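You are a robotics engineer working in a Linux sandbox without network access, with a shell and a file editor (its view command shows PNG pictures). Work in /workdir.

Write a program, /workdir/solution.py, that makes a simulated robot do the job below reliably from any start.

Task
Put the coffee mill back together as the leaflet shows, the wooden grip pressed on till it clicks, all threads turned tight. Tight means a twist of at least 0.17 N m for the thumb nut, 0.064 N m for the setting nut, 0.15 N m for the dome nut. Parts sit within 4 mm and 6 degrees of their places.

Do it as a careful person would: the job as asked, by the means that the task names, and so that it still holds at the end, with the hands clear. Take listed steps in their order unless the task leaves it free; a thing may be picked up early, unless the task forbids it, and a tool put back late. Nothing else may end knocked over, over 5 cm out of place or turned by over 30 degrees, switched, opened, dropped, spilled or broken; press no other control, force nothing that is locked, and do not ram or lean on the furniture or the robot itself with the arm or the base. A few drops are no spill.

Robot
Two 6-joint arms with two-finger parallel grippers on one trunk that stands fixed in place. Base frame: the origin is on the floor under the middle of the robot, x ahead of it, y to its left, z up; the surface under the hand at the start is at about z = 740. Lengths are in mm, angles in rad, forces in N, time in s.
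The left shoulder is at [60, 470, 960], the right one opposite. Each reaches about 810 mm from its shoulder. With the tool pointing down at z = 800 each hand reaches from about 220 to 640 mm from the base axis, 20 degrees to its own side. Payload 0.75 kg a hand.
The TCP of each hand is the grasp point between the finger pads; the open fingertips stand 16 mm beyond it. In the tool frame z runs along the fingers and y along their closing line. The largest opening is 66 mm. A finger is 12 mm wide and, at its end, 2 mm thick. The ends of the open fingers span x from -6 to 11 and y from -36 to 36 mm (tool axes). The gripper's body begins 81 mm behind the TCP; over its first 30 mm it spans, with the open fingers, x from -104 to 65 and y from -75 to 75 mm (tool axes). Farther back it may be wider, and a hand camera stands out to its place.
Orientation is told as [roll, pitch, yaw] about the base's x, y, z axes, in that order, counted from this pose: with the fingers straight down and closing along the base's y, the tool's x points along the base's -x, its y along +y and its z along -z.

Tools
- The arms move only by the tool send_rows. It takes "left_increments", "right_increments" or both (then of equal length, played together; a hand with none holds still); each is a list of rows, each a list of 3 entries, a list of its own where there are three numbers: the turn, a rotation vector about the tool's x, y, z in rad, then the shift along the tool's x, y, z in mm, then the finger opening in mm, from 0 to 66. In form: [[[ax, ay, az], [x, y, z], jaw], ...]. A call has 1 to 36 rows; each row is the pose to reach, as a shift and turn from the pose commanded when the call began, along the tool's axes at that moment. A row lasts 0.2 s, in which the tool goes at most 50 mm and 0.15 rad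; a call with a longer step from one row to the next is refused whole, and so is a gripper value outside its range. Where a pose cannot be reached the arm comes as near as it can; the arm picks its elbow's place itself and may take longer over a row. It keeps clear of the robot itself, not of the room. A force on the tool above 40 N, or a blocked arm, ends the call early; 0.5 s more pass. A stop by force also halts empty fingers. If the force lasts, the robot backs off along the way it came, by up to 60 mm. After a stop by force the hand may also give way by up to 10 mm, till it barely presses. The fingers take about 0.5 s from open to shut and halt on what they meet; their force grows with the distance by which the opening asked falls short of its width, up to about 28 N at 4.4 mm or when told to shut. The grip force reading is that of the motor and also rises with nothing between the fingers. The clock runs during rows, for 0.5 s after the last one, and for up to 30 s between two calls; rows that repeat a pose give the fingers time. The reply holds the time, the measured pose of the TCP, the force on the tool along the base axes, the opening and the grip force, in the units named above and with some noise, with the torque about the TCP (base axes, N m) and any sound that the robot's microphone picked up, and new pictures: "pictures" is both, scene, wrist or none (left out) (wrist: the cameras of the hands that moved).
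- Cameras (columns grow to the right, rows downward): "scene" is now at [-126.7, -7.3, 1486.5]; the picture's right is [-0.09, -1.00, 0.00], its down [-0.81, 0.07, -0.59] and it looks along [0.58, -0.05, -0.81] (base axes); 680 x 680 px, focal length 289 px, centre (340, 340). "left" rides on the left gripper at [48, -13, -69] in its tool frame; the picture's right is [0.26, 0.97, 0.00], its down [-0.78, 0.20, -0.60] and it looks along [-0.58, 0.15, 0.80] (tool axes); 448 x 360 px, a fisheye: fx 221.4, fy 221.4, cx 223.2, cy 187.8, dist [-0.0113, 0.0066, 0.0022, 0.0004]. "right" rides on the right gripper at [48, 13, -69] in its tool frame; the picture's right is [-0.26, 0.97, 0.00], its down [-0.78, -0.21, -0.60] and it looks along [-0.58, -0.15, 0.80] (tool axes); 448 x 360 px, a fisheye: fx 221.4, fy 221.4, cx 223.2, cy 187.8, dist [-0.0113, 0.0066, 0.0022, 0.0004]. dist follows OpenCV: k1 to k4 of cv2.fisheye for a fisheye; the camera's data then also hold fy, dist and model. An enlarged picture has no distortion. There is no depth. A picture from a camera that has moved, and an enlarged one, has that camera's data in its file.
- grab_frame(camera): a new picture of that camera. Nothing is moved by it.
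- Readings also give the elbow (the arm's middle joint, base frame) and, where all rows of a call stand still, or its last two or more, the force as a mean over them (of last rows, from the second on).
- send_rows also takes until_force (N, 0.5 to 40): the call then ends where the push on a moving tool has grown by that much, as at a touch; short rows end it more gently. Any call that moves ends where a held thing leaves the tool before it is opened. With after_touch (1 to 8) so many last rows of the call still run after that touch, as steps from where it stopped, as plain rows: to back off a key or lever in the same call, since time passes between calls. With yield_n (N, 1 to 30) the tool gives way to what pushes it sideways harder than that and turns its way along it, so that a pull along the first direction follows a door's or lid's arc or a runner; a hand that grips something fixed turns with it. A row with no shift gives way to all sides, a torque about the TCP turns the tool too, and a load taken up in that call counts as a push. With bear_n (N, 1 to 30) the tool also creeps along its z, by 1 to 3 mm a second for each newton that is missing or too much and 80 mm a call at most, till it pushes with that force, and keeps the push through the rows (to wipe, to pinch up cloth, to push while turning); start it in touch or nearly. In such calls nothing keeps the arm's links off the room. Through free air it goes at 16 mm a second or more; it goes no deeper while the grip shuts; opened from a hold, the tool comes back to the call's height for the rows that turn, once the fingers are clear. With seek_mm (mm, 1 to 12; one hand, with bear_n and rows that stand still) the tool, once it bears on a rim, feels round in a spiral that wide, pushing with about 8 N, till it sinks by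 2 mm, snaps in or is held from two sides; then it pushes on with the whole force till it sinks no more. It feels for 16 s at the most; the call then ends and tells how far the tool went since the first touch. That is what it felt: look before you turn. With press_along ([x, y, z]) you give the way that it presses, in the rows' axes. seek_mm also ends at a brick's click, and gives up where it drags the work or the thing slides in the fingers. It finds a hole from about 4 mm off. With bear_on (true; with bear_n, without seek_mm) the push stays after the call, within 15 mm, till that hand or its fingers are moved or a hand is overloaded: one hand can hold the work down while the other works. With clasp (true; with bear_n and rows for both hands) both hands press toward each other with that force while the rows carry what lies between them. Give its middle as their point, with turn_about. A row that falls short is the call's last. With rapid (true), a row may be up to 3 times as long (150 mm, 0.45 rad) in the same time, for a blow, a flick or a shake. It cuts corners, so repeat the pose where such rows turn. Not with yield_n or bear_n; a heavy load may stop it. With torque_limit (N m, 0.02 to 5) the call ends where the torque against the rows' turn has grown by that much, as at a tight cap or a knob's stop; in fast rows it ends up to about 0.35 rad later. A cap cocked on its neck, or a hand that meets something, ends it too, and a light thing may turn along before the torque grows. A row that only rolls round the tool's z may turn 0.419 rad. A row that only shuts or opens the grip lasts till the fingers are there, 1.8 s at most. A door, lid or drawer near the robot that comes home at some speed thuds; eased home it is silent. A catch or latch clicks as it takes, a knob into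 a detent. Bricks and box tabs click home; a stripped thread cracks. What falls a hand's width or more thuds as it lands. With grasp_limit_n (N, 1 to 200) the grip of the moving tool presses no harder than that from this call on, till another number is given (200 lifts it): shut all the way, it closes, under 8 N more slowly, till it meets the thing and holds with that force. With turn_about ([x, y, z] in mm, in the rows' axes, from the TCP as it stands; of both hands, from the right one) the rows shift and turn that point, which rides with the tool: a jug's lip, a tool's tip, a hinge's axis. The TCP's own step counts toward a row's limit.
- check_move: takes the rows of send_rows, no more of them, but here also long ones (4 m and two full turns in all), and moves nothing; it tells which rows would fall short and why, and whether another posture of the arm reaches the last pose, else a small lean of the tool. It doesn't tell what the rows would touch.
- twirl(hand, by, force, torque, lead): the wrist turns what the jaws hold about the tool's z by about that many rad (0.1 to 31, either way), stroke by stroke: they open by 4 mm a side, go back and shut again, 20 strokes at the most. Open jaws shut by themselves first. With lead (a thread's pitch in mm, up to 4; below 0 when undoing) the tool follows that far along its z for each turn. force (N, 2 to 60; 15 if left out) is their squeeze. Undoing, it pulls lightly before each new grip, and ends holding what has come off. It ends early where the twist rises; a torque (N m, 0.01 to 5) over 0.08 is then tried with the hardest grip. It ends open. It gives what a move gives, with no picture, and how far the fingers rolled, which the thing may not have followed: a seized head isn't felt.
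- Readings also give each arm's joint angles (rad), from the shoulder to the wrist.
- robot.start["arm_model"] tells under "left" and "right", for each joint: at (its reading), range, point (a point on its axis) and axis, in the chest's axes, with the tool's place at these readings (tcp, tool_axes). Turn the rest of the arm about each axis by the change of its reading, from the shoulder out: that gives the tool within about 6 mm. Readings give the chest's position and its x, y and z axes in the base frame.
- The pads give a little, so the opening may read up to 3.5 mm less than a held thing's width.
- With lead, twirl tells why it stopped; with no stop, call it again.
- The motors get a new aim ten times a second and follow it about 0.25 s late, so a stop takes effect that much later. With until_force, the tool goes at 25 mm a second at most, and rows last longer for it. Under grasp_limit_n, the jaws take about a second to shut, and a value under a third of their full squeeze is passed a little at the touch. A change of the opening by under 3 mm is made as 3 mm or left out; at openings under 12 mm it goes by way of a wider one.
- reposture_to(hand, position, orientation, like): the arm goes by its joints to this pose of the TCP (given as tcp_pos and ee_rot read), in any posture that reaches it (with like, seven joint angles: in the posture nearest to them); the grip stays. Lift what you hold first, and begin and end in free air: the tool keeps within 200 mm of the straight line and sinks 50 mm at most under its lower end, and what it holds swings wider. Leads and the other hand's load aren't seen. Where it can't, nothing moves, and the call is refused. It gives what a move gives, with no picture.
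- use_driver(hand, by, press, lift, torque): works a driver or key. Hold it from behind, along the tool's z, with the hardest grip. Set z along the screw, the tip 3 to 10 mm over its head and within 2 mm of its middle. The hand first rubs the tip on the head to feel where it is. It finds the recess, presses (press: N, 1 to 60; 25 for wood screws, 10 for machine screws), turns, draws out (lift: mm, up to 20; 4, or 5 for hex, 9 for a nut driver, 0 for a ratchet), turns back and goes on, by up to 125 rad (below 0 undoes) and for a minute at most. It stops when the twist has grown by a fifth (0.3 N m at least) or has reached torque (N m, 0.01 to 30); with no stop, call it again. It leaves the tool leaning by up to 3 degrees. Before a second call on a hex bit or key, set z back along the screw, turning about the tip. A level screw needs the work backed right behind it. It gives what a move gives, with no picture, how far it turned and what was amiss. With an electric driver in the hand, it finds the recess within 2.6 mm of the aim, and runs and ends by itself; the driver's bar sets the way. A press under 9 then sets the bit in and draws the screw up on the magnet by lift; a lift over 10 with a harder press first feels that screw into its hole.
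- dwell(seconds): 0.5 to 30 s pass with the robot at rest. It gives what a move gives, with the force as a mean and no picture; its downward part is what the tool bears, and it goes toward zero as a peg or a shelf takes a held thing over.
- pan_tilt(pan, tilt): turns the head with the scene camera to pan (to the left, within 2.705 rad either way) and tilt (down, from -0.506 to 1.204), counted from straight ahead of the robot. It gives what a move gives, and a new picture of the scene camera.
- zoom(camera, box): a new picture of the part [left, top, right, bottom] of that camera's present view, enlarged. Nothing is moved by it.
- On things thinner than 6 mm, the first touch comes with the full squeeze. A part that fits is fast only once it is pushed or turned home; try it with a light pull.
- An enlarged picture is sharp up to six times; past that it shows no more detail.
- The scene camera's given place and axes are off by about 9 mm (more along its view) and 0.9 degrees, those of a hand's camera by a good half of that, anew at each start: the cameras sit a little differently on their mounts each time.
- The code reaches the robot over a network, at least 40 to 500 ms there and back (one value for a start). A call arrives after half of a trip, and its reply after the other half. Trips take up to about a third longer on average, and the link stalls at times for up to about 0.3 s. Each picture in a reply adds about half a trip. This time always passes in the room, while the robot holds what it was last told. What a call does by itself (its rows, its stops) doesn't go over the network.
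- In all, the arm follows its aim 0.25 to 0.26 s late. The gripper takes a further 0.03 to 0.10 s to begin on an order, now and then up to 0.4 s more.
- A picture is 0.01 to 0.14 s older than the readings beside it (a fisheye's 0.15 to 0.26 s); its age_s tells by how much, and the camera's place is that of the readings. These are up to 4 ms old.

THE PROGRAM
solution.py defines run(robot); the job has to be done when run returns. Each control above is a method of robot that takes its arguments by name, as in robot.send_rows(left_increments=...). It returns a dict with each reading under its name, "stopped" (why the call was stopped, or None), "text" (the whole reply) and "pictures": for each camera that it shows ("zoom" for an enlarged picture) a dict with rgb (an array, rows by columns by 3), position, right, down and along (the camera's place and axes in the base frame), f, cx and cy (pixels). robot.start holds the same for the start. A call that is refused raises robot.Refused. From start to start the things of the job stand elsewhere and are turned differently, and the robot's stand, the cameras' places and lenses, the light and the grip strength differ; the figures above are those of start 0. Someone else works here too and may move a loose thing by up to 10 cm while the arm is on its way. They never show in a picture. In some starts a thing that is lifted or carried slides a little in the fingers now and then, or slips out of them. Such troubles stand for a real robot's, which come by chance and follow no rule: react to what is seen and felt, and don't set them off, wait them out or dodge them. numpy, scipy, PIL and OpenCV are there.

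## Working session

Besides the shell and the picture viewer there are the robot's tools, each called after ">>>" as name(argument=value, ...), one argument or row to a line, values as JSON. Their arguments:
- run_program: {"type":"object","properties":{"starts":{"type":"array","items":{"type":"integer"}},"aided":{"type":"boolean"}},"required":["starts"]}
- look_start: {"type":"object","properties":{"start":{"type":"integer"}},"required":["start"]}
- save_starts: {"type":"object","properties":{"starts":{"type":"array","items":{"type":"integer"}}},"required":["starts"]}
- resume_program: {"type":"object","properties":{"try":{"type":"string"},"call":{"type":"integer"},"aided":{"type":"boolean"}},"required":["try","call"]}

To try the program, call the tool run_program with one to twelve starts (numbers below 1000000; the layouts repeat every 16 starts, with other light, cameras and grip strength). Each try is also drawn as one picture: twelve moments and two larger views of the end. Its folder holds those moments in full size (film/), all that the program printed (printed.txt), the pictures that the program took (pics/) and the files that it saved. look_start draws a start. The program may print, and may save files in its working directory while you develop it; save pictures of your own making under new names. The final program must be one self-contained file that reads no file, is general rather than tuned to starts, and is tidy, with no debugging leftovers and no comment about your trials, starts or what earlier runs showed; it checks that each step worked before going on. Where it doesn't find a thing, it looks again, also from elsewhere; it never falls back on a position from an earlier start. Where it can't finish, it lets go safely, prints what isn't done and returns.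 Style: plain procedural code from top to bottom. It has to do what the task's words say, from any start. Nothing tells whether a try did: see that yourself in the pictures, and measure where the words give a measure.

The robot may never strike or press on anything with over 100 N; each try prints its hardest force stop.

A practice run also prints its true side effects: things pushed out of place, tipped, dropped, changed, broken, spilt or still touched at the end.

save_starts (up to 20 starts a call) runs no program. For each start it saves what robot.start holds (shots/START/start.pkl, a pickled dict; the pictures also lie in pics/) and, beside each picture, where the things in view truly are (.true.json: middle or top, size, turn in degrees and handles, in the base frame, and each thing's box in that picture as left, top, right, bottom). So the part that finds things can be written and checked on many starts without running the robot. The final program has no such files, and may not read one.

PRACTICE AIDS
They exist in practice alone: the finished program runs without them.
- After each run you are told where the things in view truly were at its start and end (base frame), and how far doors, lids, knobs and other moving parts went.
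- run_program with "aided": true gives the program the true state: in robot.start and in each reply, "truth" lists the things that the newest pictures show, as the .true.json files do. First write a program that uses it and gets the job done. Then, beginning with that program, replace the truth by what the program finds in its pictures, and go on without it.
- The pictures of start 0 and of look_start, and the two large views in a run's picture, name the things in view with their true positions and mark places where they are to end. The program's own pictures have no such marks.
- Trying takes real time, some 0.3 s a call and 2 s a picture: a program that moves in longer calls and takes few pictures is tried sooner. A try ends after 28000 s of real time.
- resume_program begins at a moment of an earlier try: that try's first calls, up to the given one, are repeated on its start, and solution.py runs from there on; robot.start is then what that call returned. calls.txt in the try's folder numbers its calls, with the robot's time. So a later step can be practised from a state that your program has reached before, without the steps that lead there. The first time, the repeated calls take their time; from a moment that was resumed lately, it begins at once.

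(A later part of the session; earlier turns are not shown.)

```bash
cd /workdir && cat src/8_job.py
```

```text
# ---------------------------------------------------------------- the leaflet's steps

BESIDE = [(0, 0), (.9, 0), (-.9, 0), (0, .9), (0, -.9), (1.1, 1.1), (-1.1, -1.1), (1.1, -1.1), (-1.1, 1.1)]
TRAY_IN_HAND = flat(-50, 0, 12)  # as far as the tray goes into the case with the fingers on it
TRAY_TILTS = (35, 43)
CRANK_YAW = 28  # at which the crank points at the right arm
FREE_TURNS = {'thumb': 5.9, 'setting': 5.8, 'dome': 4.5}  # of each nut, till it is just short of its seat
TURNS = {'thumb': 0, 'thumb 2': 0, 'setting': 0, 'dome': 0}  # how far each nut has been turned


def tilts_for(name):
    return {'dome': (0, 0), 'tray': TRAY_TILTS}.get(name, ANY_TILT)


def clears_base(spot):
    """Whether the robot, which goes by its readings, lets the right gripper pass its base plate with the tray."""
    return apply(forward('right', angles_for('right', spot @ aim([-75, 0, 45], 0, 43))), [0, 0, -92])[0] > 267


def bring_case():
    """Clears a place near the robot and stands the case there, with its front toward the right arm."""
    fixed = cKDTree(np.vstack([dots_of(name)[:, :2] for name in ('rest 2', 'bridge', 'crank')]))
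    yaw = next((yaw for yaw in range(90, 100, 2) if clears_base(flat(262, 0, TABLE, yaw))), 100)
    spots = [flat(262, y, TABLE, yaw) for y in range(0, 50, 8)]
    WORK['spot'] = max(spots, key=lambda spot: min(40, fixed.query(dots_of('case', spot)[:, :2])[0].min()))
    WORK['reserved'] = [dots_of(name, WORK['spot'] @ SEATS[name]) for name in ('case', 'board')]
    for name in sorted(SEATS, key=lambda name: name == 'tray'):
        goal = WORK['spot'] @ (TRAY_IN_HAND if name == 'tray' else SEATS[name])
        for _ in range(4):
            if name not in ('case', 'bridge', 'crank') and in_the_way(name, THINGS[name]):
                put_aside(name, goal, tilts_for(name))
    WORK['reserved'] = []
    hand, end = grasp('case', WORK['spot'])
    start, others = THINGS['case'], cKDTree(obstacles('case'))
    shifts = [step for step in grid(range(-120, 1, 8), span(48, 8), [0])
              if norm((start[:3, 3] + step - SHOULDERS[hand])[:2]) < 672]
    nearer = max(shifts, key=lambda step: min(15, others.query(dots_of('case')[::5] + step)[0].min()) - norm(step) / 20)
    move(hand, frame(nearer + [0, 0, 20]) @ tool(hand))  # at full stretch the arm is too weak to lift it
    for _ in range(2):
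        learn_lag(hand)
        move(hand, raised(tool(hand), 25))
    learn_lag(hand)
    set_down(hand, end)


def entry_of(name, yaw):
    """The pose in which a part meets what it goes onto."""
    host, _, height, _ = ENTRIES[kind_of(name)]
    seat = raised(seat_of(name, yaw), height)
    if host == 'crank':
        return frame(apply(THINGS[host], [0, -80.2, 21]), aligned(seat, THINGS[host][:3, 2])[:3, :3])
    if host != 'case':
        seat[:2, 3] = apply(THINGS[host], [0, 0, DOTS[host][:, 2].max()])[:2]
    return aligned(seat)


def slip_down(hand, pose, depth, point):
    """Lets a threaded part sink along its rod; where it catches on a shoulder, lifts it a little and tries beside."""
    for x, y in BESIDE:
        beside = frame([x, y, 0]) @ pose
        if x or y:
            caught = tool(hand)[2, 3] - pose[2, 3]
            press(hand, 0)
            move(hand, raised(beside, caught + 9), 5)
            move(hand, raised(beside, caught + 5), 5, settle=False)
        if glide(hand, beside, depth, point, 2) or tool(hand)[2, 3] < pose[2, 3] - depth + 1.5:
            return True
    return False


def take_aim(hand, name, yaw):
    """Brings the held part over the mill, looks at both, and gives the tool's pose in which they meet."""
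    arm, (host, hover, height, _) = ARMS[hand], ENTRIES[kind_of(name)]
    entry = entry_of(name, yaw)
    pose, marks = raised(entry, hover - height) @ arm['grip'], [entry[:3, 3]]
    rods = [host] if 'bridge' in BUILT else []
    if name == 'bridge':
        marks, rods = [*marks, *marks, *apply(THINGS['case'], [(0, -50, 143), (0, 50, 143)])], ['case', 'spindle']
    travel(hand, pose if name == 'board' else vantage(hand, pose, np.array(marks)), 30)
    learn_lag(hand)
    if locate_load(hand) > (5 if name == 'dome' else 9):
        raise Mishap(f'the {name} has tipped in the fingers')
    if name != 'board':
        pieces = locate_mill(hand_view(hand, entry[:3, 3] - [0, 0, 15], 50), rods)
        if host == 'crank' and pieces[host]['score'] < .4:
            raise Mishap('the crank is not where it was')
    return entry_of(name, yaw) @ arm['grip']


def lower_on(hand, name, yaw):
    """Lowers the held part onto the mill as far as it goes freely."""
    host, hover, height, last = ENTRIES[kind_of(name)]
    for x, y in BESIDE[:1] + BESIDE:
        pose = frame([x, y, 0]) @ take_aim(hand, name, yaw)
        point = inv(ARMS[hand]['grip'])[:3, 3]
        move_exactly(hand, raised(pose, hover - height - 4))
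        move(hand, raised(pose, 11), 6, settle=False)
        if glide(hand, pose, min(4, height - last), point, force=3):
            if name == 'bridge':  # on the spindle now, it has yet to meet the studs
                slip_down(hand, pose, 25, point)
                pose[:2, 3] += seat_of(name)[:2, 3] - apply(pose, point)[:2]
            if slip_down(hand, pose, height - last, point):
                return
        press(hand, 0)
        move(hand, raised(pose, hover - height))
    raise Mishap(f'the {name} does not go onto the {host}')


def put_on(name):
    """Fetches a part and lowers it onto the mill. Gives the hand, which still holds it."""
    hand, end = grasp(name, raised(seat_of(name), ENTRIES[kind_of(name)][3]), tilts_for(name))
    move(hand, raised(tool(hand), 40), 10)
    if name == 'dome':  # with the wrist wound back for a first stroke
        end = end @ flat(yaw=np.degrees(angles_for(hand, end @ ARMS[hand]['grip'])[5] + 2.3))
    lower_on(hand, name, yaw_of(end))
    return hand


def sits_in_place(hand, name):
    """Looks whether a part sits on the mill, and if so counts it as built. A nut rests on the top of its thread."""
    lowest, highest = (4, 8) if kind_of(name) in FLATS else (0, 7 * (name == 'grip'))
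    shifts = grid(span(2.5, .5), span(2.5, .5), np.arange(lowest, highest + .1, .5))
    THINGS[name] = seat_of(name, yaw_of(THINGS[name]))
    BUILT.append(name)
    try:
        seen = locate_mill(hand_view(hand, middle_of(name), 65), [name], shifts)[name]
        if seen['score'] > .5 and lowest - 2 < (inv(seat_of(name)) @ seen['pose'])[2, 3] < highest + 2:
            WORK['strays'].remove(name)
            return True
    except Mishap as mishap:
        print(f'Setback: {mishap}.')
    BUILT.remove(name)
    return False


def add(name):
    """Puts a part on the mill, lets it go and looks, from several sides if need be, whether it sits there."""
    if name in BUILT:
        return
    hand = put_on(name)
    if name == 'dome':  # it stands on the very tip of the spindle till its thread has caught
        press(hand, 4)
        roll(hand, HIGHEST[5] - joints(hand)[5], .25)
    let_go(hand, 60 if kind_of(name) in FLATS else max(50, ENTRIES[name][2] + 20))
    WORK['strays'].add(name)
    place = tool(hand)
    for aside in ([0, 0, 0], [-20, 0, -20], [0, 30, -20], [0, -30, -20]):
        if any(aside):
            ARMS[hand]['jaw'] = 66
            travel(hand, place @ frame(aside))
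        if sits_in_place(hand, name):
            return
    raise Mishap(f'the {name} does not sit in its place')


def add_board():
    """The held board hides the studs, so the hand looks at them beforehand, from where it will be."""
    if 'board' in BUILT:
        return
    hand, grip, _, end = way_for('board', seat_of('board'), ANY_TILT)
    park(other(hand))
    ARMS[hand]['jaw'] = 66
    travel(hand, raised(end, ENTRIES['board'][1]) @ grip @ frame([0, 0, -20]))
    locate_mill(hand_view(hand))
    locate_mill(hand_view(hand, THINGS['case'][:3, 3] + [0, 0, 115], 70))
    add('board')


def start_tray(hand):
    """Brings the tray's far end into its slot. A tray that misses the slot shows by pushing the case along."""
    for y, z in 2 * np.array(BESIDE[:1] + BESIDE[:5]):
        travel(hand, THINGS['case'] @ flat(-145, 0, 30) @ ARMS[hand]['grip'], 30)
        learn_lag(hand)
        locate_load(hand)
        locate_mill(hand_view(hand))
        slot = aligned(THINGS['case']) @ flat(0, y, TRAY_IN_HAND[2, 3] + z)
        for x in (-135, -124, -106):
            move_exactly(hand, slot @ flat(x) @ ARMS[hand]['grip'], 5)
        if succeeds(locate_mill, hand_view(hand)) and (inv(slot) @ THINGS['case'])[0, 3] < 6:
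            return slot
        move(hand, slot @ flat(-145) @ ARMS[hand]['grip'])
    raise Mishap('the tray does not go into its slot')


def add_tray():
    hand, _ = grasp('tray', THINGS['case'] @ TRAY_IN_HAND, TRAY_TILTS)
    move(hand, raised(tool(hand), 40), 10)
    slot = start_tray(hand)
    for x in (-80, TRAY_IN_HAND[0, 3]):
        move_exactly(hand, slot @ flat(x) @ ARMS[hand]['grip'], 5)
    let_go(hand, 0)
    BUILT.append('tray')
    THINGS['tray'] = seat_of('tray') @ flat(-37.5)
    move(hand, frame(-45 * THINGS['case'][:3, 0]) @ tool(hand))


def shut_tray():
    """Pushes the tray home by its knob, swaying it so that its front plate finds the slot."""
    hand, knob = 'right', aim([-58.5, 0, 18.5], 0, 43) @ frame([-3, 0, -9])
    for _ in range(5):
        travel(hand, THINGS['case'] @ aim([-112, 0, 85], 0, 15))
        short = -(inv(seat_of('tray')) @ THINGS['tray'])[0, 3]
        shifts = grid(np.arange(short - 58, short + 4, .7), span(5, 1), [0]) @ THINGS['case'][:3, :3].T
        seen = locate_mill(hand_view(hand, apply(THINGS['case'], [-70, 0, 35]), 65), ['tray'], shifts)['tray']
        start, short = THINGS['tray'] @ knob, -(inv(seat_of('tray')) @ THINGS['tray'])[0, 3]
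        if seen['score'] < .5:
            continue
        if short < 1.8:
            return
        ARMS[hand]['jaw'] = 32
        move(hand, frame(THINGS['case'][:3, :3] @ [-25, 0, 15]) @ start, 12)
        move_exactly(hand, start, 6)
        set_jaw(hand, 0)
        home = seat_of('tray') @ knob
        ways = [[-min(short, 9), 0, 0]] + [[x, 2.5 * (-1) ** i, 0] for i, x in enumerate(np.linspace(-6, 2, 7))]
        for way in ways + [[3, 0, 0]]:
            move(hand, frame(THINGS['case'][:3, :3] @ way) @ home, 4, settle=False)
        press(hand, 0)
        set_jaw(hand, 60)
        THINGS['tray'] = seat_of('tray')
        move(hand, frame(THINGS['case'][:3, :3] @ [-35, 0, 15]) @ home)
    raise Mishap('the tray does not shut')


def nut_grip(hand, name, aside=0):
    """The tool's pose upright over a nut, with the wrist wound back as far as it goes and its axis aside of the nut's."""
    place = apply(THINGS[name], [0, 0, 7]) + [0, 0, 13 if kind_of(name) == 'thumb' else 11.5]
    poses = [aim(place, yaw) @ frame([-aside, 0, 0]) for yaw in all_round(8, yaw_of(THINGS[name]) + 22.5)]
    return min(poses, key=lambda pose: abs(angles_for(hand, pose)[5] + 2.25))


def locate_nut(hand, name):
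    """Gives a nut's height above its seat. Closing on it, the pads may have turned it to another of its flats."""
    call('dwell', seconds=.5)  # a picture is up to a quarter of a second old
    shifts = grid(span(2.5, .5), span(2.5, .5), span(4, .5))
    if locate_mill(hand_view(hand, THINGS[name][:3, 3], 45), [name], shifts, (0, 45, 90, 135))[name]['score'] < .45:
        raise Mishap(f'the {name} nut is not where it was')
    return (inv(THINGS['bridge']) @ THINGS[name] + SEATS['bridge'] - SEATS[name])[2, 3]


def reach_nut(hand, name):
    """Sets the open fingers round a nut on the mill."""
    park(other(hand))
    ARMS[hand]['jaw'] = GRIPS[kind_of(name)][0][1] + 9
    travel(hand, raised(nut_grip(hand, name), 40))
    locate_nut(hand, name)
    move_exactly(hand, raised(nut_grip(hand, name), 22))
    glide(hand, nut_grip(hand, name), -1, [0, 0, 10], 2)


def centre_camera(hand, name):
    """Looks at a nut from two opposite sides, to find just where the wrist's axis lies in the picture."""
    places = []
    for angle in (np.pi, -np.pi):
        roll(hand, angle)
        locate_nut(hand, name)
        places.append(apply(THINGS[name], [0, 0, 8]))
    ARMS[hand]['mount'] = frame((places[0] - places[1]) @ tool(hand)[:3, :3] * [.5, .5, 0]) @ ARMS[hand]['mount']


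def grip_nut(hand, name, aside=0):
    """Grips the nut anew for the next stroke, with the fingertips clear of what is under it. Gives its height."""
    width = GRIPS[kind_of(name)][0][1]
    press(hand, 0)
    set_jaw(hand, width + 9)
    if tool(hand)[2, 3] < nut_grip(hand, name)[2, 3] - 3.5:
        move(hand, raised(tool(hand), 5))
    roll(hand, angles_for(hand, nut_grip(hand, name))[5] - joints(hand)[5])
    height = locate_nut(hand, name)
    pose = nut_grip(hand, name, aside)
    for count in range(4):
        if (np.abs(change_to(pose, tool(hand))[:5]) > [4, 4, 2, .035, .035]).any():
            move_exactly(hand, raised(pose, 7))
            glide(hand, pose, -.7 - count / 2, [0, 0, 10])
        roll(hand, angles_for(hand, pose)[5] - joints(hand)[5])
        trim(hand, pose)
        if tool(hand)[2, 3] > pose[2, 3] - 2.8:
            break
    if abs(set_jaw(hand, 0) - width + 1) > 3:
        raise Mishap(f'the fingers did not close on the {name} nut as they should')
    return height


def turn_nut(hand, name, angle, rate=.4, **options):
    before = joints(hand)[5]
    try:
        return roll(hand, min(angle, HIGHEST[5] - before), rate, **options)
    finally:
        THINGS[name] = THINGS[name] @ flat(yaw=np.degrees(before - joints(hand)[5]))
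        TURNS[name] += (joints(hand)[5] - before) / (2 * np.pi)


def leave_nut(hand, name):
    press(hand, 0)
    set_jaw(hand, GRIPS[kind_of(name)][0][1] + 9)
    move(hand, raised(tool(hand), 45), 10)


def run_down(name, force):
    """Turns a nut down its thread till it nears its seat. The push keeps what it goes onto from turning along."""
    hand, due = 'left', FREE_TURNS[kind_of(name)]
    reach_nut(hand, name)
    centre_camera(hand, name)
    for _ in range(16):
        low, before = grip_nut(hand, name) < 3.2, TURNS[name]
        press(hand, force)
        stopped = turn_nut(hand, name, max(2 * np.pi * (due - before), .1) if low else np.inf, torque_limit=.06)
        if low and (TURNS[name] > due - .05 or stopped and TURNS[name] < before + .2):
            return leave_nut(hand, name)
    raise Mishap(f'the {name} nut does not run down its thread')


def grip_narrowest(hand, name):
    """Takes a nut by its narrowest flats and in the middle of the pads, for only so do they pass on much torque."""
    for _ in range(3):
        grip_nut(hand, name, 2)
        if reading(hand, 'width') < 23.1:
            break
        THINGS[name] = THINGS[name] @ flat(yaw=360 / FLATS[kind_of(name)])
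    return reading(hand, 'width')


def twist(hand):
    """The torque that the wrist still bears at rest, when most of its own friction has eased."""
    return np.mean([call('dwell', seconds=seconds)[f'{hand}_moment'][2] for seconds in (1, .5, .5)])


def tighten(name, torque, force):
    """Turns a nut on bit by bit till it bears the torque, or nearly that where the fingers slip. Gives the turns."""
    hand, before, least = 'left', TURNS[name], torque - .04
    reach_nut(hand, name)
    for _ in range(14):
        width = grip_narrowest(hand, name)
        press(hand, force)
        stroke = most = 0
        while stroke < .8:
            angle = .2 if stroke and most < .14 else .07
            stroke += angle
            turn_nut(hand, name, angle, .05)
            now = reading(hand, 'moment')[2]
            most = max(most, now)
            if now > torque and twist(hand) > torque:
                leave_nut(hand, name)
                return TURNS[name] - before
            if abs(reading(hand, 'width') - width) > .5 or now < most - .18:
                torque = max(least, torque - .01)
                break
    raise Mishap(f'the {name} nut does not come tight')


def tighten_thumb_nuts():
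    """Each nut rocks the bridge under the other, so they are taken in turn till one needs no more turning."""
    for count, name in enumerate(['thumb 2', 'thumb'] * 4):
        if tighten(name, .25, 10) < .07 and count:
            return
    raise Mishap('the thumb nuts do not stay tight')


def tighten_setting_nut():
    """Turns it till the wrist is stopped twice over, pushing harder with each new grip lest the spindle turn along."""
    hand, name = 'left', 'setting'
    reach_nut(hand, name)
    for force in range(15, 23):
        grip_nut(hand, name)
        for angle, rate, limit in ((5.2, .2, .05), (1.4, .04, .066), (1.4, .04, .066)):
            press(hand, force)
            if not turn_nut(hand, name, angle, rate, torque_limit=limit):
                break
        else:
            return leave_nut(hand, name)
    raise Mishap('the setting nut does not come tight')


def reach_crank(grip):
    """Brings the right hand level to the crank's end, to a pose given in the crank's frame."""
    park('left')
    ARMS['right']['jaw'] = 66
    travel('right', aligned(THINGS['crank']) @ flat(0, -55) @ grip)
    crank = aligned(locate_crank('right'))
    move_exactly('right', crank @ flat(0, -38) @ grip)
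    ARMS['right']['barring'] = True
    move_exactly('right', crank @ grip)
    trim('right', crank @ grip)


def leave_crank():
    ARMS['right']['barring'] = False
    set_jaw('right', 66)
    move('right', tool('right') @ frame([0, 0, -55]))


def bring_crank_round():
    """Turns the spindle on by the dome nut till the crank points at the right arm."""
    for _ in range(10):
        survey()
        angle = np.radians((yaw_of(THINGS['crank']) - CRANK_YAW + 14) % 360 - 14)
        if angle < .25:
            return
        reach_nut('left', 'dome')
        for share in [1] if angle < 4.4 else [.5, .5]:
            grip_nut('left', 'dome')
            press('left', 4)
            turn_nut('left', 'dome', share * (angle - .05))
        leave_nut('left', 'dome')
    raise Mishap('the crank does not turn with the dome nut')


def tighten_dome():
    """The right hand's fingers stand on both sides of the crank meanwhile, so that the spindle can't turn."""
    PLAY['crank'] = PLAY['clamped crank']
    bring_crank_round()
    reach_crank(aim([0, -70, 7], 90, 80))
    set_jaw('right', 20)
    tighten('dome', .28, 6)
    leave_crank()


def add_grip():
    if 'grip' not in BUILT:
        bring_crank_round()
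        add('grip')


def click_grip_home():
    """Squeezes grip and crank together, since a push from above would lever the spindle over."""
    reach_crank(aim([0, -80.2, 22], 90, 90) @ flat(yaw=90) @ frame([-2.5, 0, -6]))
    home = 42 < set_jaw('right', 0) < 44.5 or 'snap' in ROBOT['now']['text']
    leave_crank()
    if not home:
        raise Mishap('the grip did not click')


def get_ready():
    for hand in ARMS:
        anchor(hand)
    calibrate(find_all())


STEPS = [('finding the parts', get_ready), ('case', bring_case), ('top board', add_board), ('tray', add_tray),
         ('shutting the tray', shut_tray), ('burr ring', add, 'ring'), ('spindle', add, 'spindle'),
         ('hopper', add, 'hopper'), ('bridge', add, 'bridge'), ('first thumb nut', add, 'thumb'),
         ('running it down', run_down, 'thumb', 8), ('second thumb nut', add, 'thumb 2'),
         ('running it down', run_down, 'thumb 2', 8), ('tightening the thumb nuts', tighten_thumb_nuts),
         ('spacer', add, 'spacer'), ('setting nut', add, 'setting'), ('running it down', run_down, 'setting', 10),
         ('tightening the setting nut', tighten_setting_nut), ('crank', add, 'crank'),
         ('collar', add, 'collar'), ('dome nut', add, 'dome'), ('running it down', run_down, 'dome', 7),
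         ('tightening the dome nut', tighten_dome), ('wooden grip', add_grip), ('pressing the grip on', click_grip_home),
         ('clearing the hands', park, *ARMS)]


def fell_into_place(name):
    """Whether a part that was lost over the mill just as it was due has come to sit where it belongs."""
    if name != next(key for key in SEATS if key not in BUILT) or kind_of(name) not in ENTRIES:
        return False
    seat = seat_of(name)[:3, 3]
    return norm((THINGS[name][:3, 3] - seat)[:2]) < 40 and any(sits_in_place(hand, name) for hand in hover_over(seat, 80))


def recover():
    """After a mishap, empties and parks both hands and finds the mill and the parts that went astray."""
    for hand, arm in ARMS.items():
        if lost_load(hand):
            THINGS[arm['held']] = flat(*tool(hand)[:2, 3], TABLE)
            WORK['strays'].add(arm['held'])
            arm['held'] = None
        if arm['barring']:
            leave_crank()
        press(hand, 0)
        if arm['held']:
            set_down(hand, arm['origin'])
        set_jaw(hand, max(arm['jaw'], reading(hand, 'width') + 9, 30))
    park(*ARMS)
    for hand in ARMS:
        anchor(hand)
    if 'board' in BUILT and not succeeds(survey):
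        survey(120)
    for name in sorted(WORK['strays']):
        if not fell_into_place(name):
            find_again(name)
            WORK['strays'].remove(name)


def attempt(step, arguments):
    """Tries a step a few times, and tells whether it was done. Either way the hands end empty."""
    for _ in range(6):
        if succeeds(step, *arguments):
            return True
        if not any(succeeds(recover) for _ in range(3)):
            break
    return False


def run(robot):
    ROBOT.update(link=robot, now=robot.start)
    for number, (_, step, *arguments) in enumerate(STEPS):
        if not attempt(step, arguments):
            print('Not done: ' + ', '.join(title for title, *_ in STEPS[number:]) + '.')
            return
    print('The mill is together.')
```

```bash
cd /workdir && cat mk.py; cat src/9_dev.py; awk 'length>120{print FILENAME": "FNR": "length}' src/*.py
```

```text
#!/usr/bin/env python3
"""mk.py final | mk.py [last] [run first] [extra.py]"""
import sys,glob,base64,pickle,py_compile
src=''.join(open(f).read() for f in sorted(glob.glob('/workdir/src/[0-8]*.py')))
A=[a for a in sys.argv[1:] if not a.endswith('.py')]
if A[:1]!=['final']:
    last=int(A[0]) if A else 99; first=0; st=''
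    if len(A)>1:
        first=int(A[2]); raw=open(f'/workdir/runs/{A[1]}/state{first}.pkl','rb').read(); st=base64.b64encode(raw).decode(); print('resume',A[1],'call',pickle.loads(raw)['n'])
    src+=open('/workdir/src/9_dev.py').read()+f'_FIRST,_LAST,_STATE={first},{last},"{st}"\n'+''.join(open(a).read() for a in sys.argv[1:] if a.endswith('.py'))
open('/workdir/solution.py','w').write(src); py_compile.compile('/workdir/solution.py',doraise=True); print(len(src.split('\n')),'lines')

# ================================================================ development hook
import time as _time, pickle as _pickle, base64 as _b64, traceback as _tb, resource as _res
np.set_printoptions(precision=1, suppress=True, linewidth=220)
cv2.setNumThreads(1)
_N = {'mill case': 'case', 'grounds tray': 'tray', 'top board': 'board', 'burr ring': 'ring', 'burr spindle': 'spindle', 'red hopper': 'hopper', 'iron bridge': 'bridge', 'white spacer': 'spacer', 'mill crank': 'crank', 'brass collar': 'collar', 'thumb nut': 'thumb', 'setting nut': 'setting', 'dome nut': 'dome', 'wooden grip': 'grip'}
_D = dict(n=0, truth=[], log=[], view=None, fit=None, pic=None)
_G = globals()
def _p(*a): print(f"[{_D['n']} {ROBOT['now'].get('t', 0):.0f}s]", *a, file=_D['f'], flush=True)
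def _wrap(name):
    def deco(f):
        if name in _G:
            old = _G[name]; _G[name] = lambda *a, **k: f(old, *a, **k)
    return deco
def _desc(T): return f"{T[:3,3]} az{(np.degrees(np.arctan2(T[1,1],T[0,1]))+90)%360-180:.0f}/t{-np.degrees(np.arcsin(T[2,0])):.0f}"
def _err(name, pose=None):
    pose = THINGS[name] if pose is None else pose; k = kind_of(name); V = SHAPES[k]['corners']
    c = apply(pose, (V.min(0) + V.max(0)) / 2); T = [t for t in _D['truth'] if _N.get(t['name']) == k]
    if not T: return f'{name} {pose[:3,3]} y{yaw_of(pose):.1f} t{tilt_of(pose):.1f}'
    t = min(T, key=lambda t: norm(c - t['centre'])); m = 360 / {**SYMMETRY, **FLATS}.get(k, 1e9)
    return f"{name} {pose[:3,3]} y{yaw_of(pose):.0f} ERR{c - t['centre']} dy{(yaw_of(pose) - t['yaw'] - 90 + m / 2) % m - m / 2:.1f} t{tilt_of(pose):.1f}/{t.get('tilt')}"
@_wrap('call')
def _(old, control, **k):
    r = old(control, **k); _D['n'] += 1
    if r.get('pictures'): _D['truth'] = r.get('truth') or []
    _D['log'].append((_D['n'], control, {'k': list(k)} | {a: b for a, b in r.items() if a not in ('pictures', 'text') and (a != 'truth' or r.get('pictures'))}))
    news = [l for l in r['text'].split('\n') if l and not l.startswith(('left', 'right', 'chest', 'head', 't:', 'stops so', 'picture')) or 'reach' in l]
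    if news and control not in ('zoom', 'grab_frame', 'pan_tilt') or r.get('stopped'): _p('NEWS', control, str(news)[:300])
    return r
@_wrap('fit')
def _(old, views, pieces, *a):
    old(views, pieces, *a); _D['fit'] = views, pieces
def _draw(tag, which=-1):
    if not _D['fit']: return
    views, pieces = _D['fit']; view = views[which]
    keep = {k: v for k, v in view.items() if k in ('f', 'centre', 'dist', 'size')}
    names = {id(s): k for k, s in SHAPES.items()}; names.update({id(FINGERS[s]): f'F{s}' for s in FINGERS}); names.update({id(FINGERTIPS[s]): f'T{s}' for s in FINGERS})
    pk = lambda shapes: [(names[id(s)], o) for s, o in shapes]
    _pickle.dump(dict(keep, n=view.get('n'), rig=view['rig']['pose'], mount=view['mount'], screens=pk(view['screens']), truth=_D['truth'], before=_D.get('before'),
                      pieces=[dict(t, shapes=pk(t['shapes'])) for t in view.get('shows', pieces)]), open(f"v{_D['n']:04d}_{tag.replace(' ', '')}.pkl", 'wb'))
def _state():
    strip = lambda v: {k: x for k, x in v.items() if k in ('f', 'centre', 'dist', 'size', 'mount')}
    return _pickle.dumps(dict(TURNS=TURNS, PLAY=PLAY, THINGS=THINGS, BUILT=BUILT, WORK=WORK, n=_D['n'], ARMS={h: {k: strip(v) if k == 'lens' else v for k, v in a.items()} for h, a in ARMS.items()},
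                              SCENE={k: strip(v) if k == 'view' else v for k, v in SCENE.items()}, now={k: v for k, v in ROBOT['now'].items() if k.startswith(('left', 'right'))}))
@_wrap('view_of')
def _(old, *a):
    _D['before'] = _state(); return dict(old(*a), n=_D['n'])
@_wrap('search')
def _(old, views, name, *a, **k):
    r = old(views, name, *a, **k)
    if not k: _p('search', name, f'{r[0]:.2f}', None if r[1] is None else _err(name, r[1]))
    return r
@_wrap('search_any_way_up')
def _(old, views, name, *a, **k):
    r = old(views, name, *a, **k); _p('SEARCH', len(views), len(a), f'{r[0]:.2f}', name if r[1] is None else _err(name, r[1]))
    if a and r[1] is not None:
        for i, v in enumerate(views): _D['fit'] = [v], [part(name, (1, 1, 1, 1, 1, 1), r[1])]; _draw(f'sea{i}_' + name)
    return r
@_wrap('match')
def _(old, *a):
    r = old(*a); _D.setdefault('M', []).append(r); return r
@_wrap('recognise')
def _(old, views, name):
    _D['M'] = []; r = old(views, name); M = _D['M']; n = len(M) // 4; L = [(M[k + i], M[k + n + i]) for k in (0, 2 * n) for i in range(n)]
    L.sort(key=lambda p: -evidence(p[0]) - evidence(p[1]))
    _p('EXAMINE', r, _err(name), '|', ' '.join(f"{tilt_of(a['pose']):.0f}:{evidence(a):.0f}+{evidence(b):.0f}" for a, b in L[:5]))
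    for i, v in enumerate(views): _D['fit'] = [v], [part(name, (1, 1, 1, 1, 1, 1))]; _draw(f'exa{i}_' + name)
    return r
@_wrap('find_mount')
def _(old, hand):
    try: old(hand)
    finally: _p('mount', hand, change_to(ARMS[hand]['mount'], np.eye(4)) * [1, 1, 1, 57, 57, 57], f"{_D['fit'][0][0]['rig']['score']:.2f}"); _draw('mount', 0)
@_wrap('place_view')
def _(old, hand, view):
    r = old(hand, view); g = view['rig']; _p('place_view', hand, r, f"{g['score']:.2f}/{g['seen']}", change_to(g['pose'], g['guess']) * [1, 1, 1, 57, 57, 57]); _draw('cal'); return r
@_wrap('solve_errors')
def _(old, hand, views):
    old(hand, views); _D['res' + hand] = np.array([change_to(v['rig']['pose'], true_pose(hand, v['joints'])) * [1, 1, 1, 57, 57, 57] for v in views])
@_wrap('calibrate')
def _(old, views):
    old(views)
    for h in ARMS: _p('errors', h, np.degrees(ARMS[h]['errors'][:6]), ARMS[h]['errors'][6:], 'rms', (_D['res' + h] ** 2).mean(0) ** .5 * [1, 1, 1, 10, 10, 10], len(_D['res' + h]))
    _draw('scene', 1)
    if _D['truth']: call('grab_frame', camera='scene')
    for n in THINGS: _p('  ', _err(n))
@_wrap('locate')
def _(old, hand, name, *a):
    before = THINGS[name]; r = old(hand, name, *a); t = _D['fit'][1][0]
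    _p('locate', hand, r, f"{t['score']:.2f}/{t['seen']}", 'moved', change_to(t['pose'], before)[:3], _err(name, t['pose'])); _draw('loc_' + name); return r
@_wrap('locate_load')
def _(old, hand):
    arm = ARMS[hand]; name = arm['held']
    try: return old(hand)
    finally:
        t = _D['fit'][1][0]; _p('load', f"{t['score']:.2f}/{t['seen']}", change_to(t['pose'], frame([3, 0, 9])) * [1, 1, 1, 57, 57, 57], _err(name, tool(hand) @ inv(arm['grip']))); _draw('load_' + name)
@_wrap('locate_mill')
def _(old, view, *a, **k):
    before = THINGS['case']; r = None
    try: r = old(view, *a, **k); return r
    finally:
        _p('mill', change_to(THINGS['case'], before) * [1, 1, 1, 57, 57, 57], ' '.join(f"{n[:3]} {t['score']:.2f}/{t['seen']}" for n, t in r.items()) if r else _D['fit'][1][0]['score']); _draw('mill')
        for n in dict.fromkeys(['case', *(['spindle'] if 'spindle' in BUILT else []), *BUILT[-1:], *(a[0] if a else [])]): _p('   .', _err(n))
@_wrap('take')
def _(old, hand, name, grip, width):
    try: old(hand, name, grip, width)
    finally: _p('take', hand, name, _desc(tool(hand)), 'miss', change_to(inv(THINGS[name] @ grip) @ tool(hand), np.eye(4)) * [1, 1, 1, 57, 57, 57], 'w', reading(hand, 'width'))
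@_wrap('let_go')
def _(old, hand, *a):
    _p('let_go', _desc(tool(hand)), 'w', reading(hand, 'width')); old(hand, *a)
@_wrap('send')
def _(old, hand, *a, **k):
    r = old(hand, *a, **k); _D['log'][-1][2].update(hand=hand, cmd=ARMS[hand]['command'].copy(), q=joints(hand)); return r
@_wrap('grip_nut')
def _(old, hand, name, *a):
    r = old(hand, name, *a); _p('grip_nut', f'h={r:.2f}', 'miss', change_to(tool(hand), nut_grip(hand, name, *a)) * [1, 1, 1, 57, 57, 57], 'w', reading(hand, 'width')); return r
@_wrap('turn_nut')
def _(old, hand, name, *a, **k):
    T = tool(hand); r = old(hand, name, *a, **k); _p('turn', r, f'q6 {joints(hand)[5]:.2f}', tool(hand)[:3, 3] - T[:3, 3], 'Mz', reading(hand, 'moment')[2], 'Fz', reading(hand, 'force')[2], 'w', reading(hand, 'width')); return r
@_wrap('twist')
def _(old, hand):
    r = old(hand); _p('twist', f'{r:.3f}', [e[2][hand + '_moment'][2] for e in _D['log'][-4:]]); return r
@_wrap('centre_camera')
def _(old, hand, *a):
    m = ARMS[hand]['mount']; old(hand, *a); _p('centre', (ARMS[hand]['mount'] - m)[:3, 3])
@_wrap('locate_crank')
def _(old, hand, *a):
    try: return old(hand, *a)
    finally: t = _D['fit'][1][0]; _p('crank', f"{t['score']:.2f}/{t['seen']}", change_to(t['pose'], t['guess']) * [1, 1, 1, 57, 57, 57], _err('crank', t['pose'])); _draw('crank')
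@_wrap('vantage')
def _(old, hand, pose, marks):
    r = old(hand, pose, marks); _p('vantage', (r - pose)[:3, 3], _desc(r)); return r
@_wrap('put_aside')
def _(old, name, *a):
    _p('put_aside', name); old(name, *a)
@_wrap('shift')
def _(old, hand, *a, **k):
    old(hand, *a, **k)
    if 'trace' in _D: _D['trace'].append((tool(hand), reading(hand, 'force')[2]))
@_wrap('glide')
def _(old, hand, pose, depth, point, *a, **k):
    _D['trace'] = [(tool(hand), reading(hand, 'force')[2])]; r = None
    try: r = old(hand, pose, depth, point, *a, **k); return r
    finally:
        E = np.array([np.r_[apply(T, point) - apply(pose, point), f] for T, f in _D.pop('trace')])[-14:].T
        _p('glide', r, depth, *(['\n     x', E[0], '\n     y', E[1], '\n     z', E[2], '\n     F', E[3]] if not r else ['at0', E[:3, np.abs(E[2]).argmin()], 'end', E[:, -1]]))
_oi = Mishap.__init__
def _mi(self, *a):
    _oi(self, *a); _p('MISHAP', *a); _D['mis'] = _D.get('mis', 0) + 1
    if _D['mis'] > 9: raise RuntimeError(a)
Mishap.__init__ = _mi
def _step(i, title, f):
    def g(*a):
        _D.setdefault(f's{i}', None) or _D.update({f's{i}': open(f'state{i}.pkl', 'wb').write(_state())}); _p(f'======== step {i} {title} cpu {_time.process_time():.0f}'); return f(*a)
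    return g
_run = run
def run(robot):
    _D['f'] = open('log.txt', 'w'); ROBOT.update(link=robot, now=robot.start)
    STEPS[:] = [(t, _step(i, t, f), *a) for i, (t, f, *a) in enumerate(STEPS)][_FIRST:_LAST + 1]
    if _STATE:
        S = _pickle.loads(_b64.b64decode(_STATE)); TURNS.update(S['TURNS']); PLAY.update(S['PLAY']); THINGS.update(S['THINGS']); BUILT[:] = S['BUILT']; WORK.update(S['WORK']); SCENE.update(S['SCENE']); _D['n'] = S['n']
        for h in ARMS: ARMS[h].update(S['ARMS'][h])
        for k, v in S['now'].items(): robot.start.setdefault(k, v)
    try: _G.get('_main', _run)(robot)
    except Exception: print(_tb.format_exc()[-100 if _D.get('mis', 0) > 9 else -700:])
    _pickle.dump(_D['log'], open('calls.pkl', 'wb')); open(f'state{_LAST + 1}.pkl', 'wb').write(_state())
    print('calls', _D['n'], 'cpu', round(_time.process_time()), 'MB', _res.getrusage(0).ru_maxrss // 1024)
src/1_shapes.py: 123: 122
src/3_find.py: 11: 122
src/5_plan.py: 90: 123
src/5_plan.py: 92: 124
src/5_plan.py: 174: 121
src/6_look.py: 7: 122
src/6_look.py: 101: 121
src/6_look.py: 236: 124
src/6_look.py: 267: 123
src/8_job.py: 227: 122
src/8_job.py: 448: 121
src/8_job.py: 457: 122
src/9_dev.py: 6: 335
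src/9_dev.py: 15: 130
src/9_dev.py: 21: 170
src/9_dev.py: 26: 160
src/9_dev.py: 27: 152
src/9_dev.py: 28: 123
src/9_dev.py: 37: 168
src/9_dev.py: 39: 163
src/9_dev.py: 40: 157
src/9_dev.py: 43: 197
src/9_dev.py: 44: 179
src/9_dev.py: 55: 126
src/9_dev.py: 64: 138
src/9_dev.py: 66: 130
src/9_dev.py: 72: 158
src/9_dev.py: 75: 182
src/9_dev.py: 78: 149
src/9_dev.py: 82: 179
src/9_dev.py: 89: 156
src/9_dev.py: 95: 202
src/9_dev.py: 101: 200
src/9_dev.py: 102: 142
src/9_dev.py: 106: 176
src/9_dev.py: 112: 122
src/9_dev.py: 115: 177
src/9_dev.py: 118: 228
src/9_dev.py: 128: 178
src/9_dev.py: 145: 175
src/9_dev.py: 153: 184
src/9_dev.py: 160: 218
```

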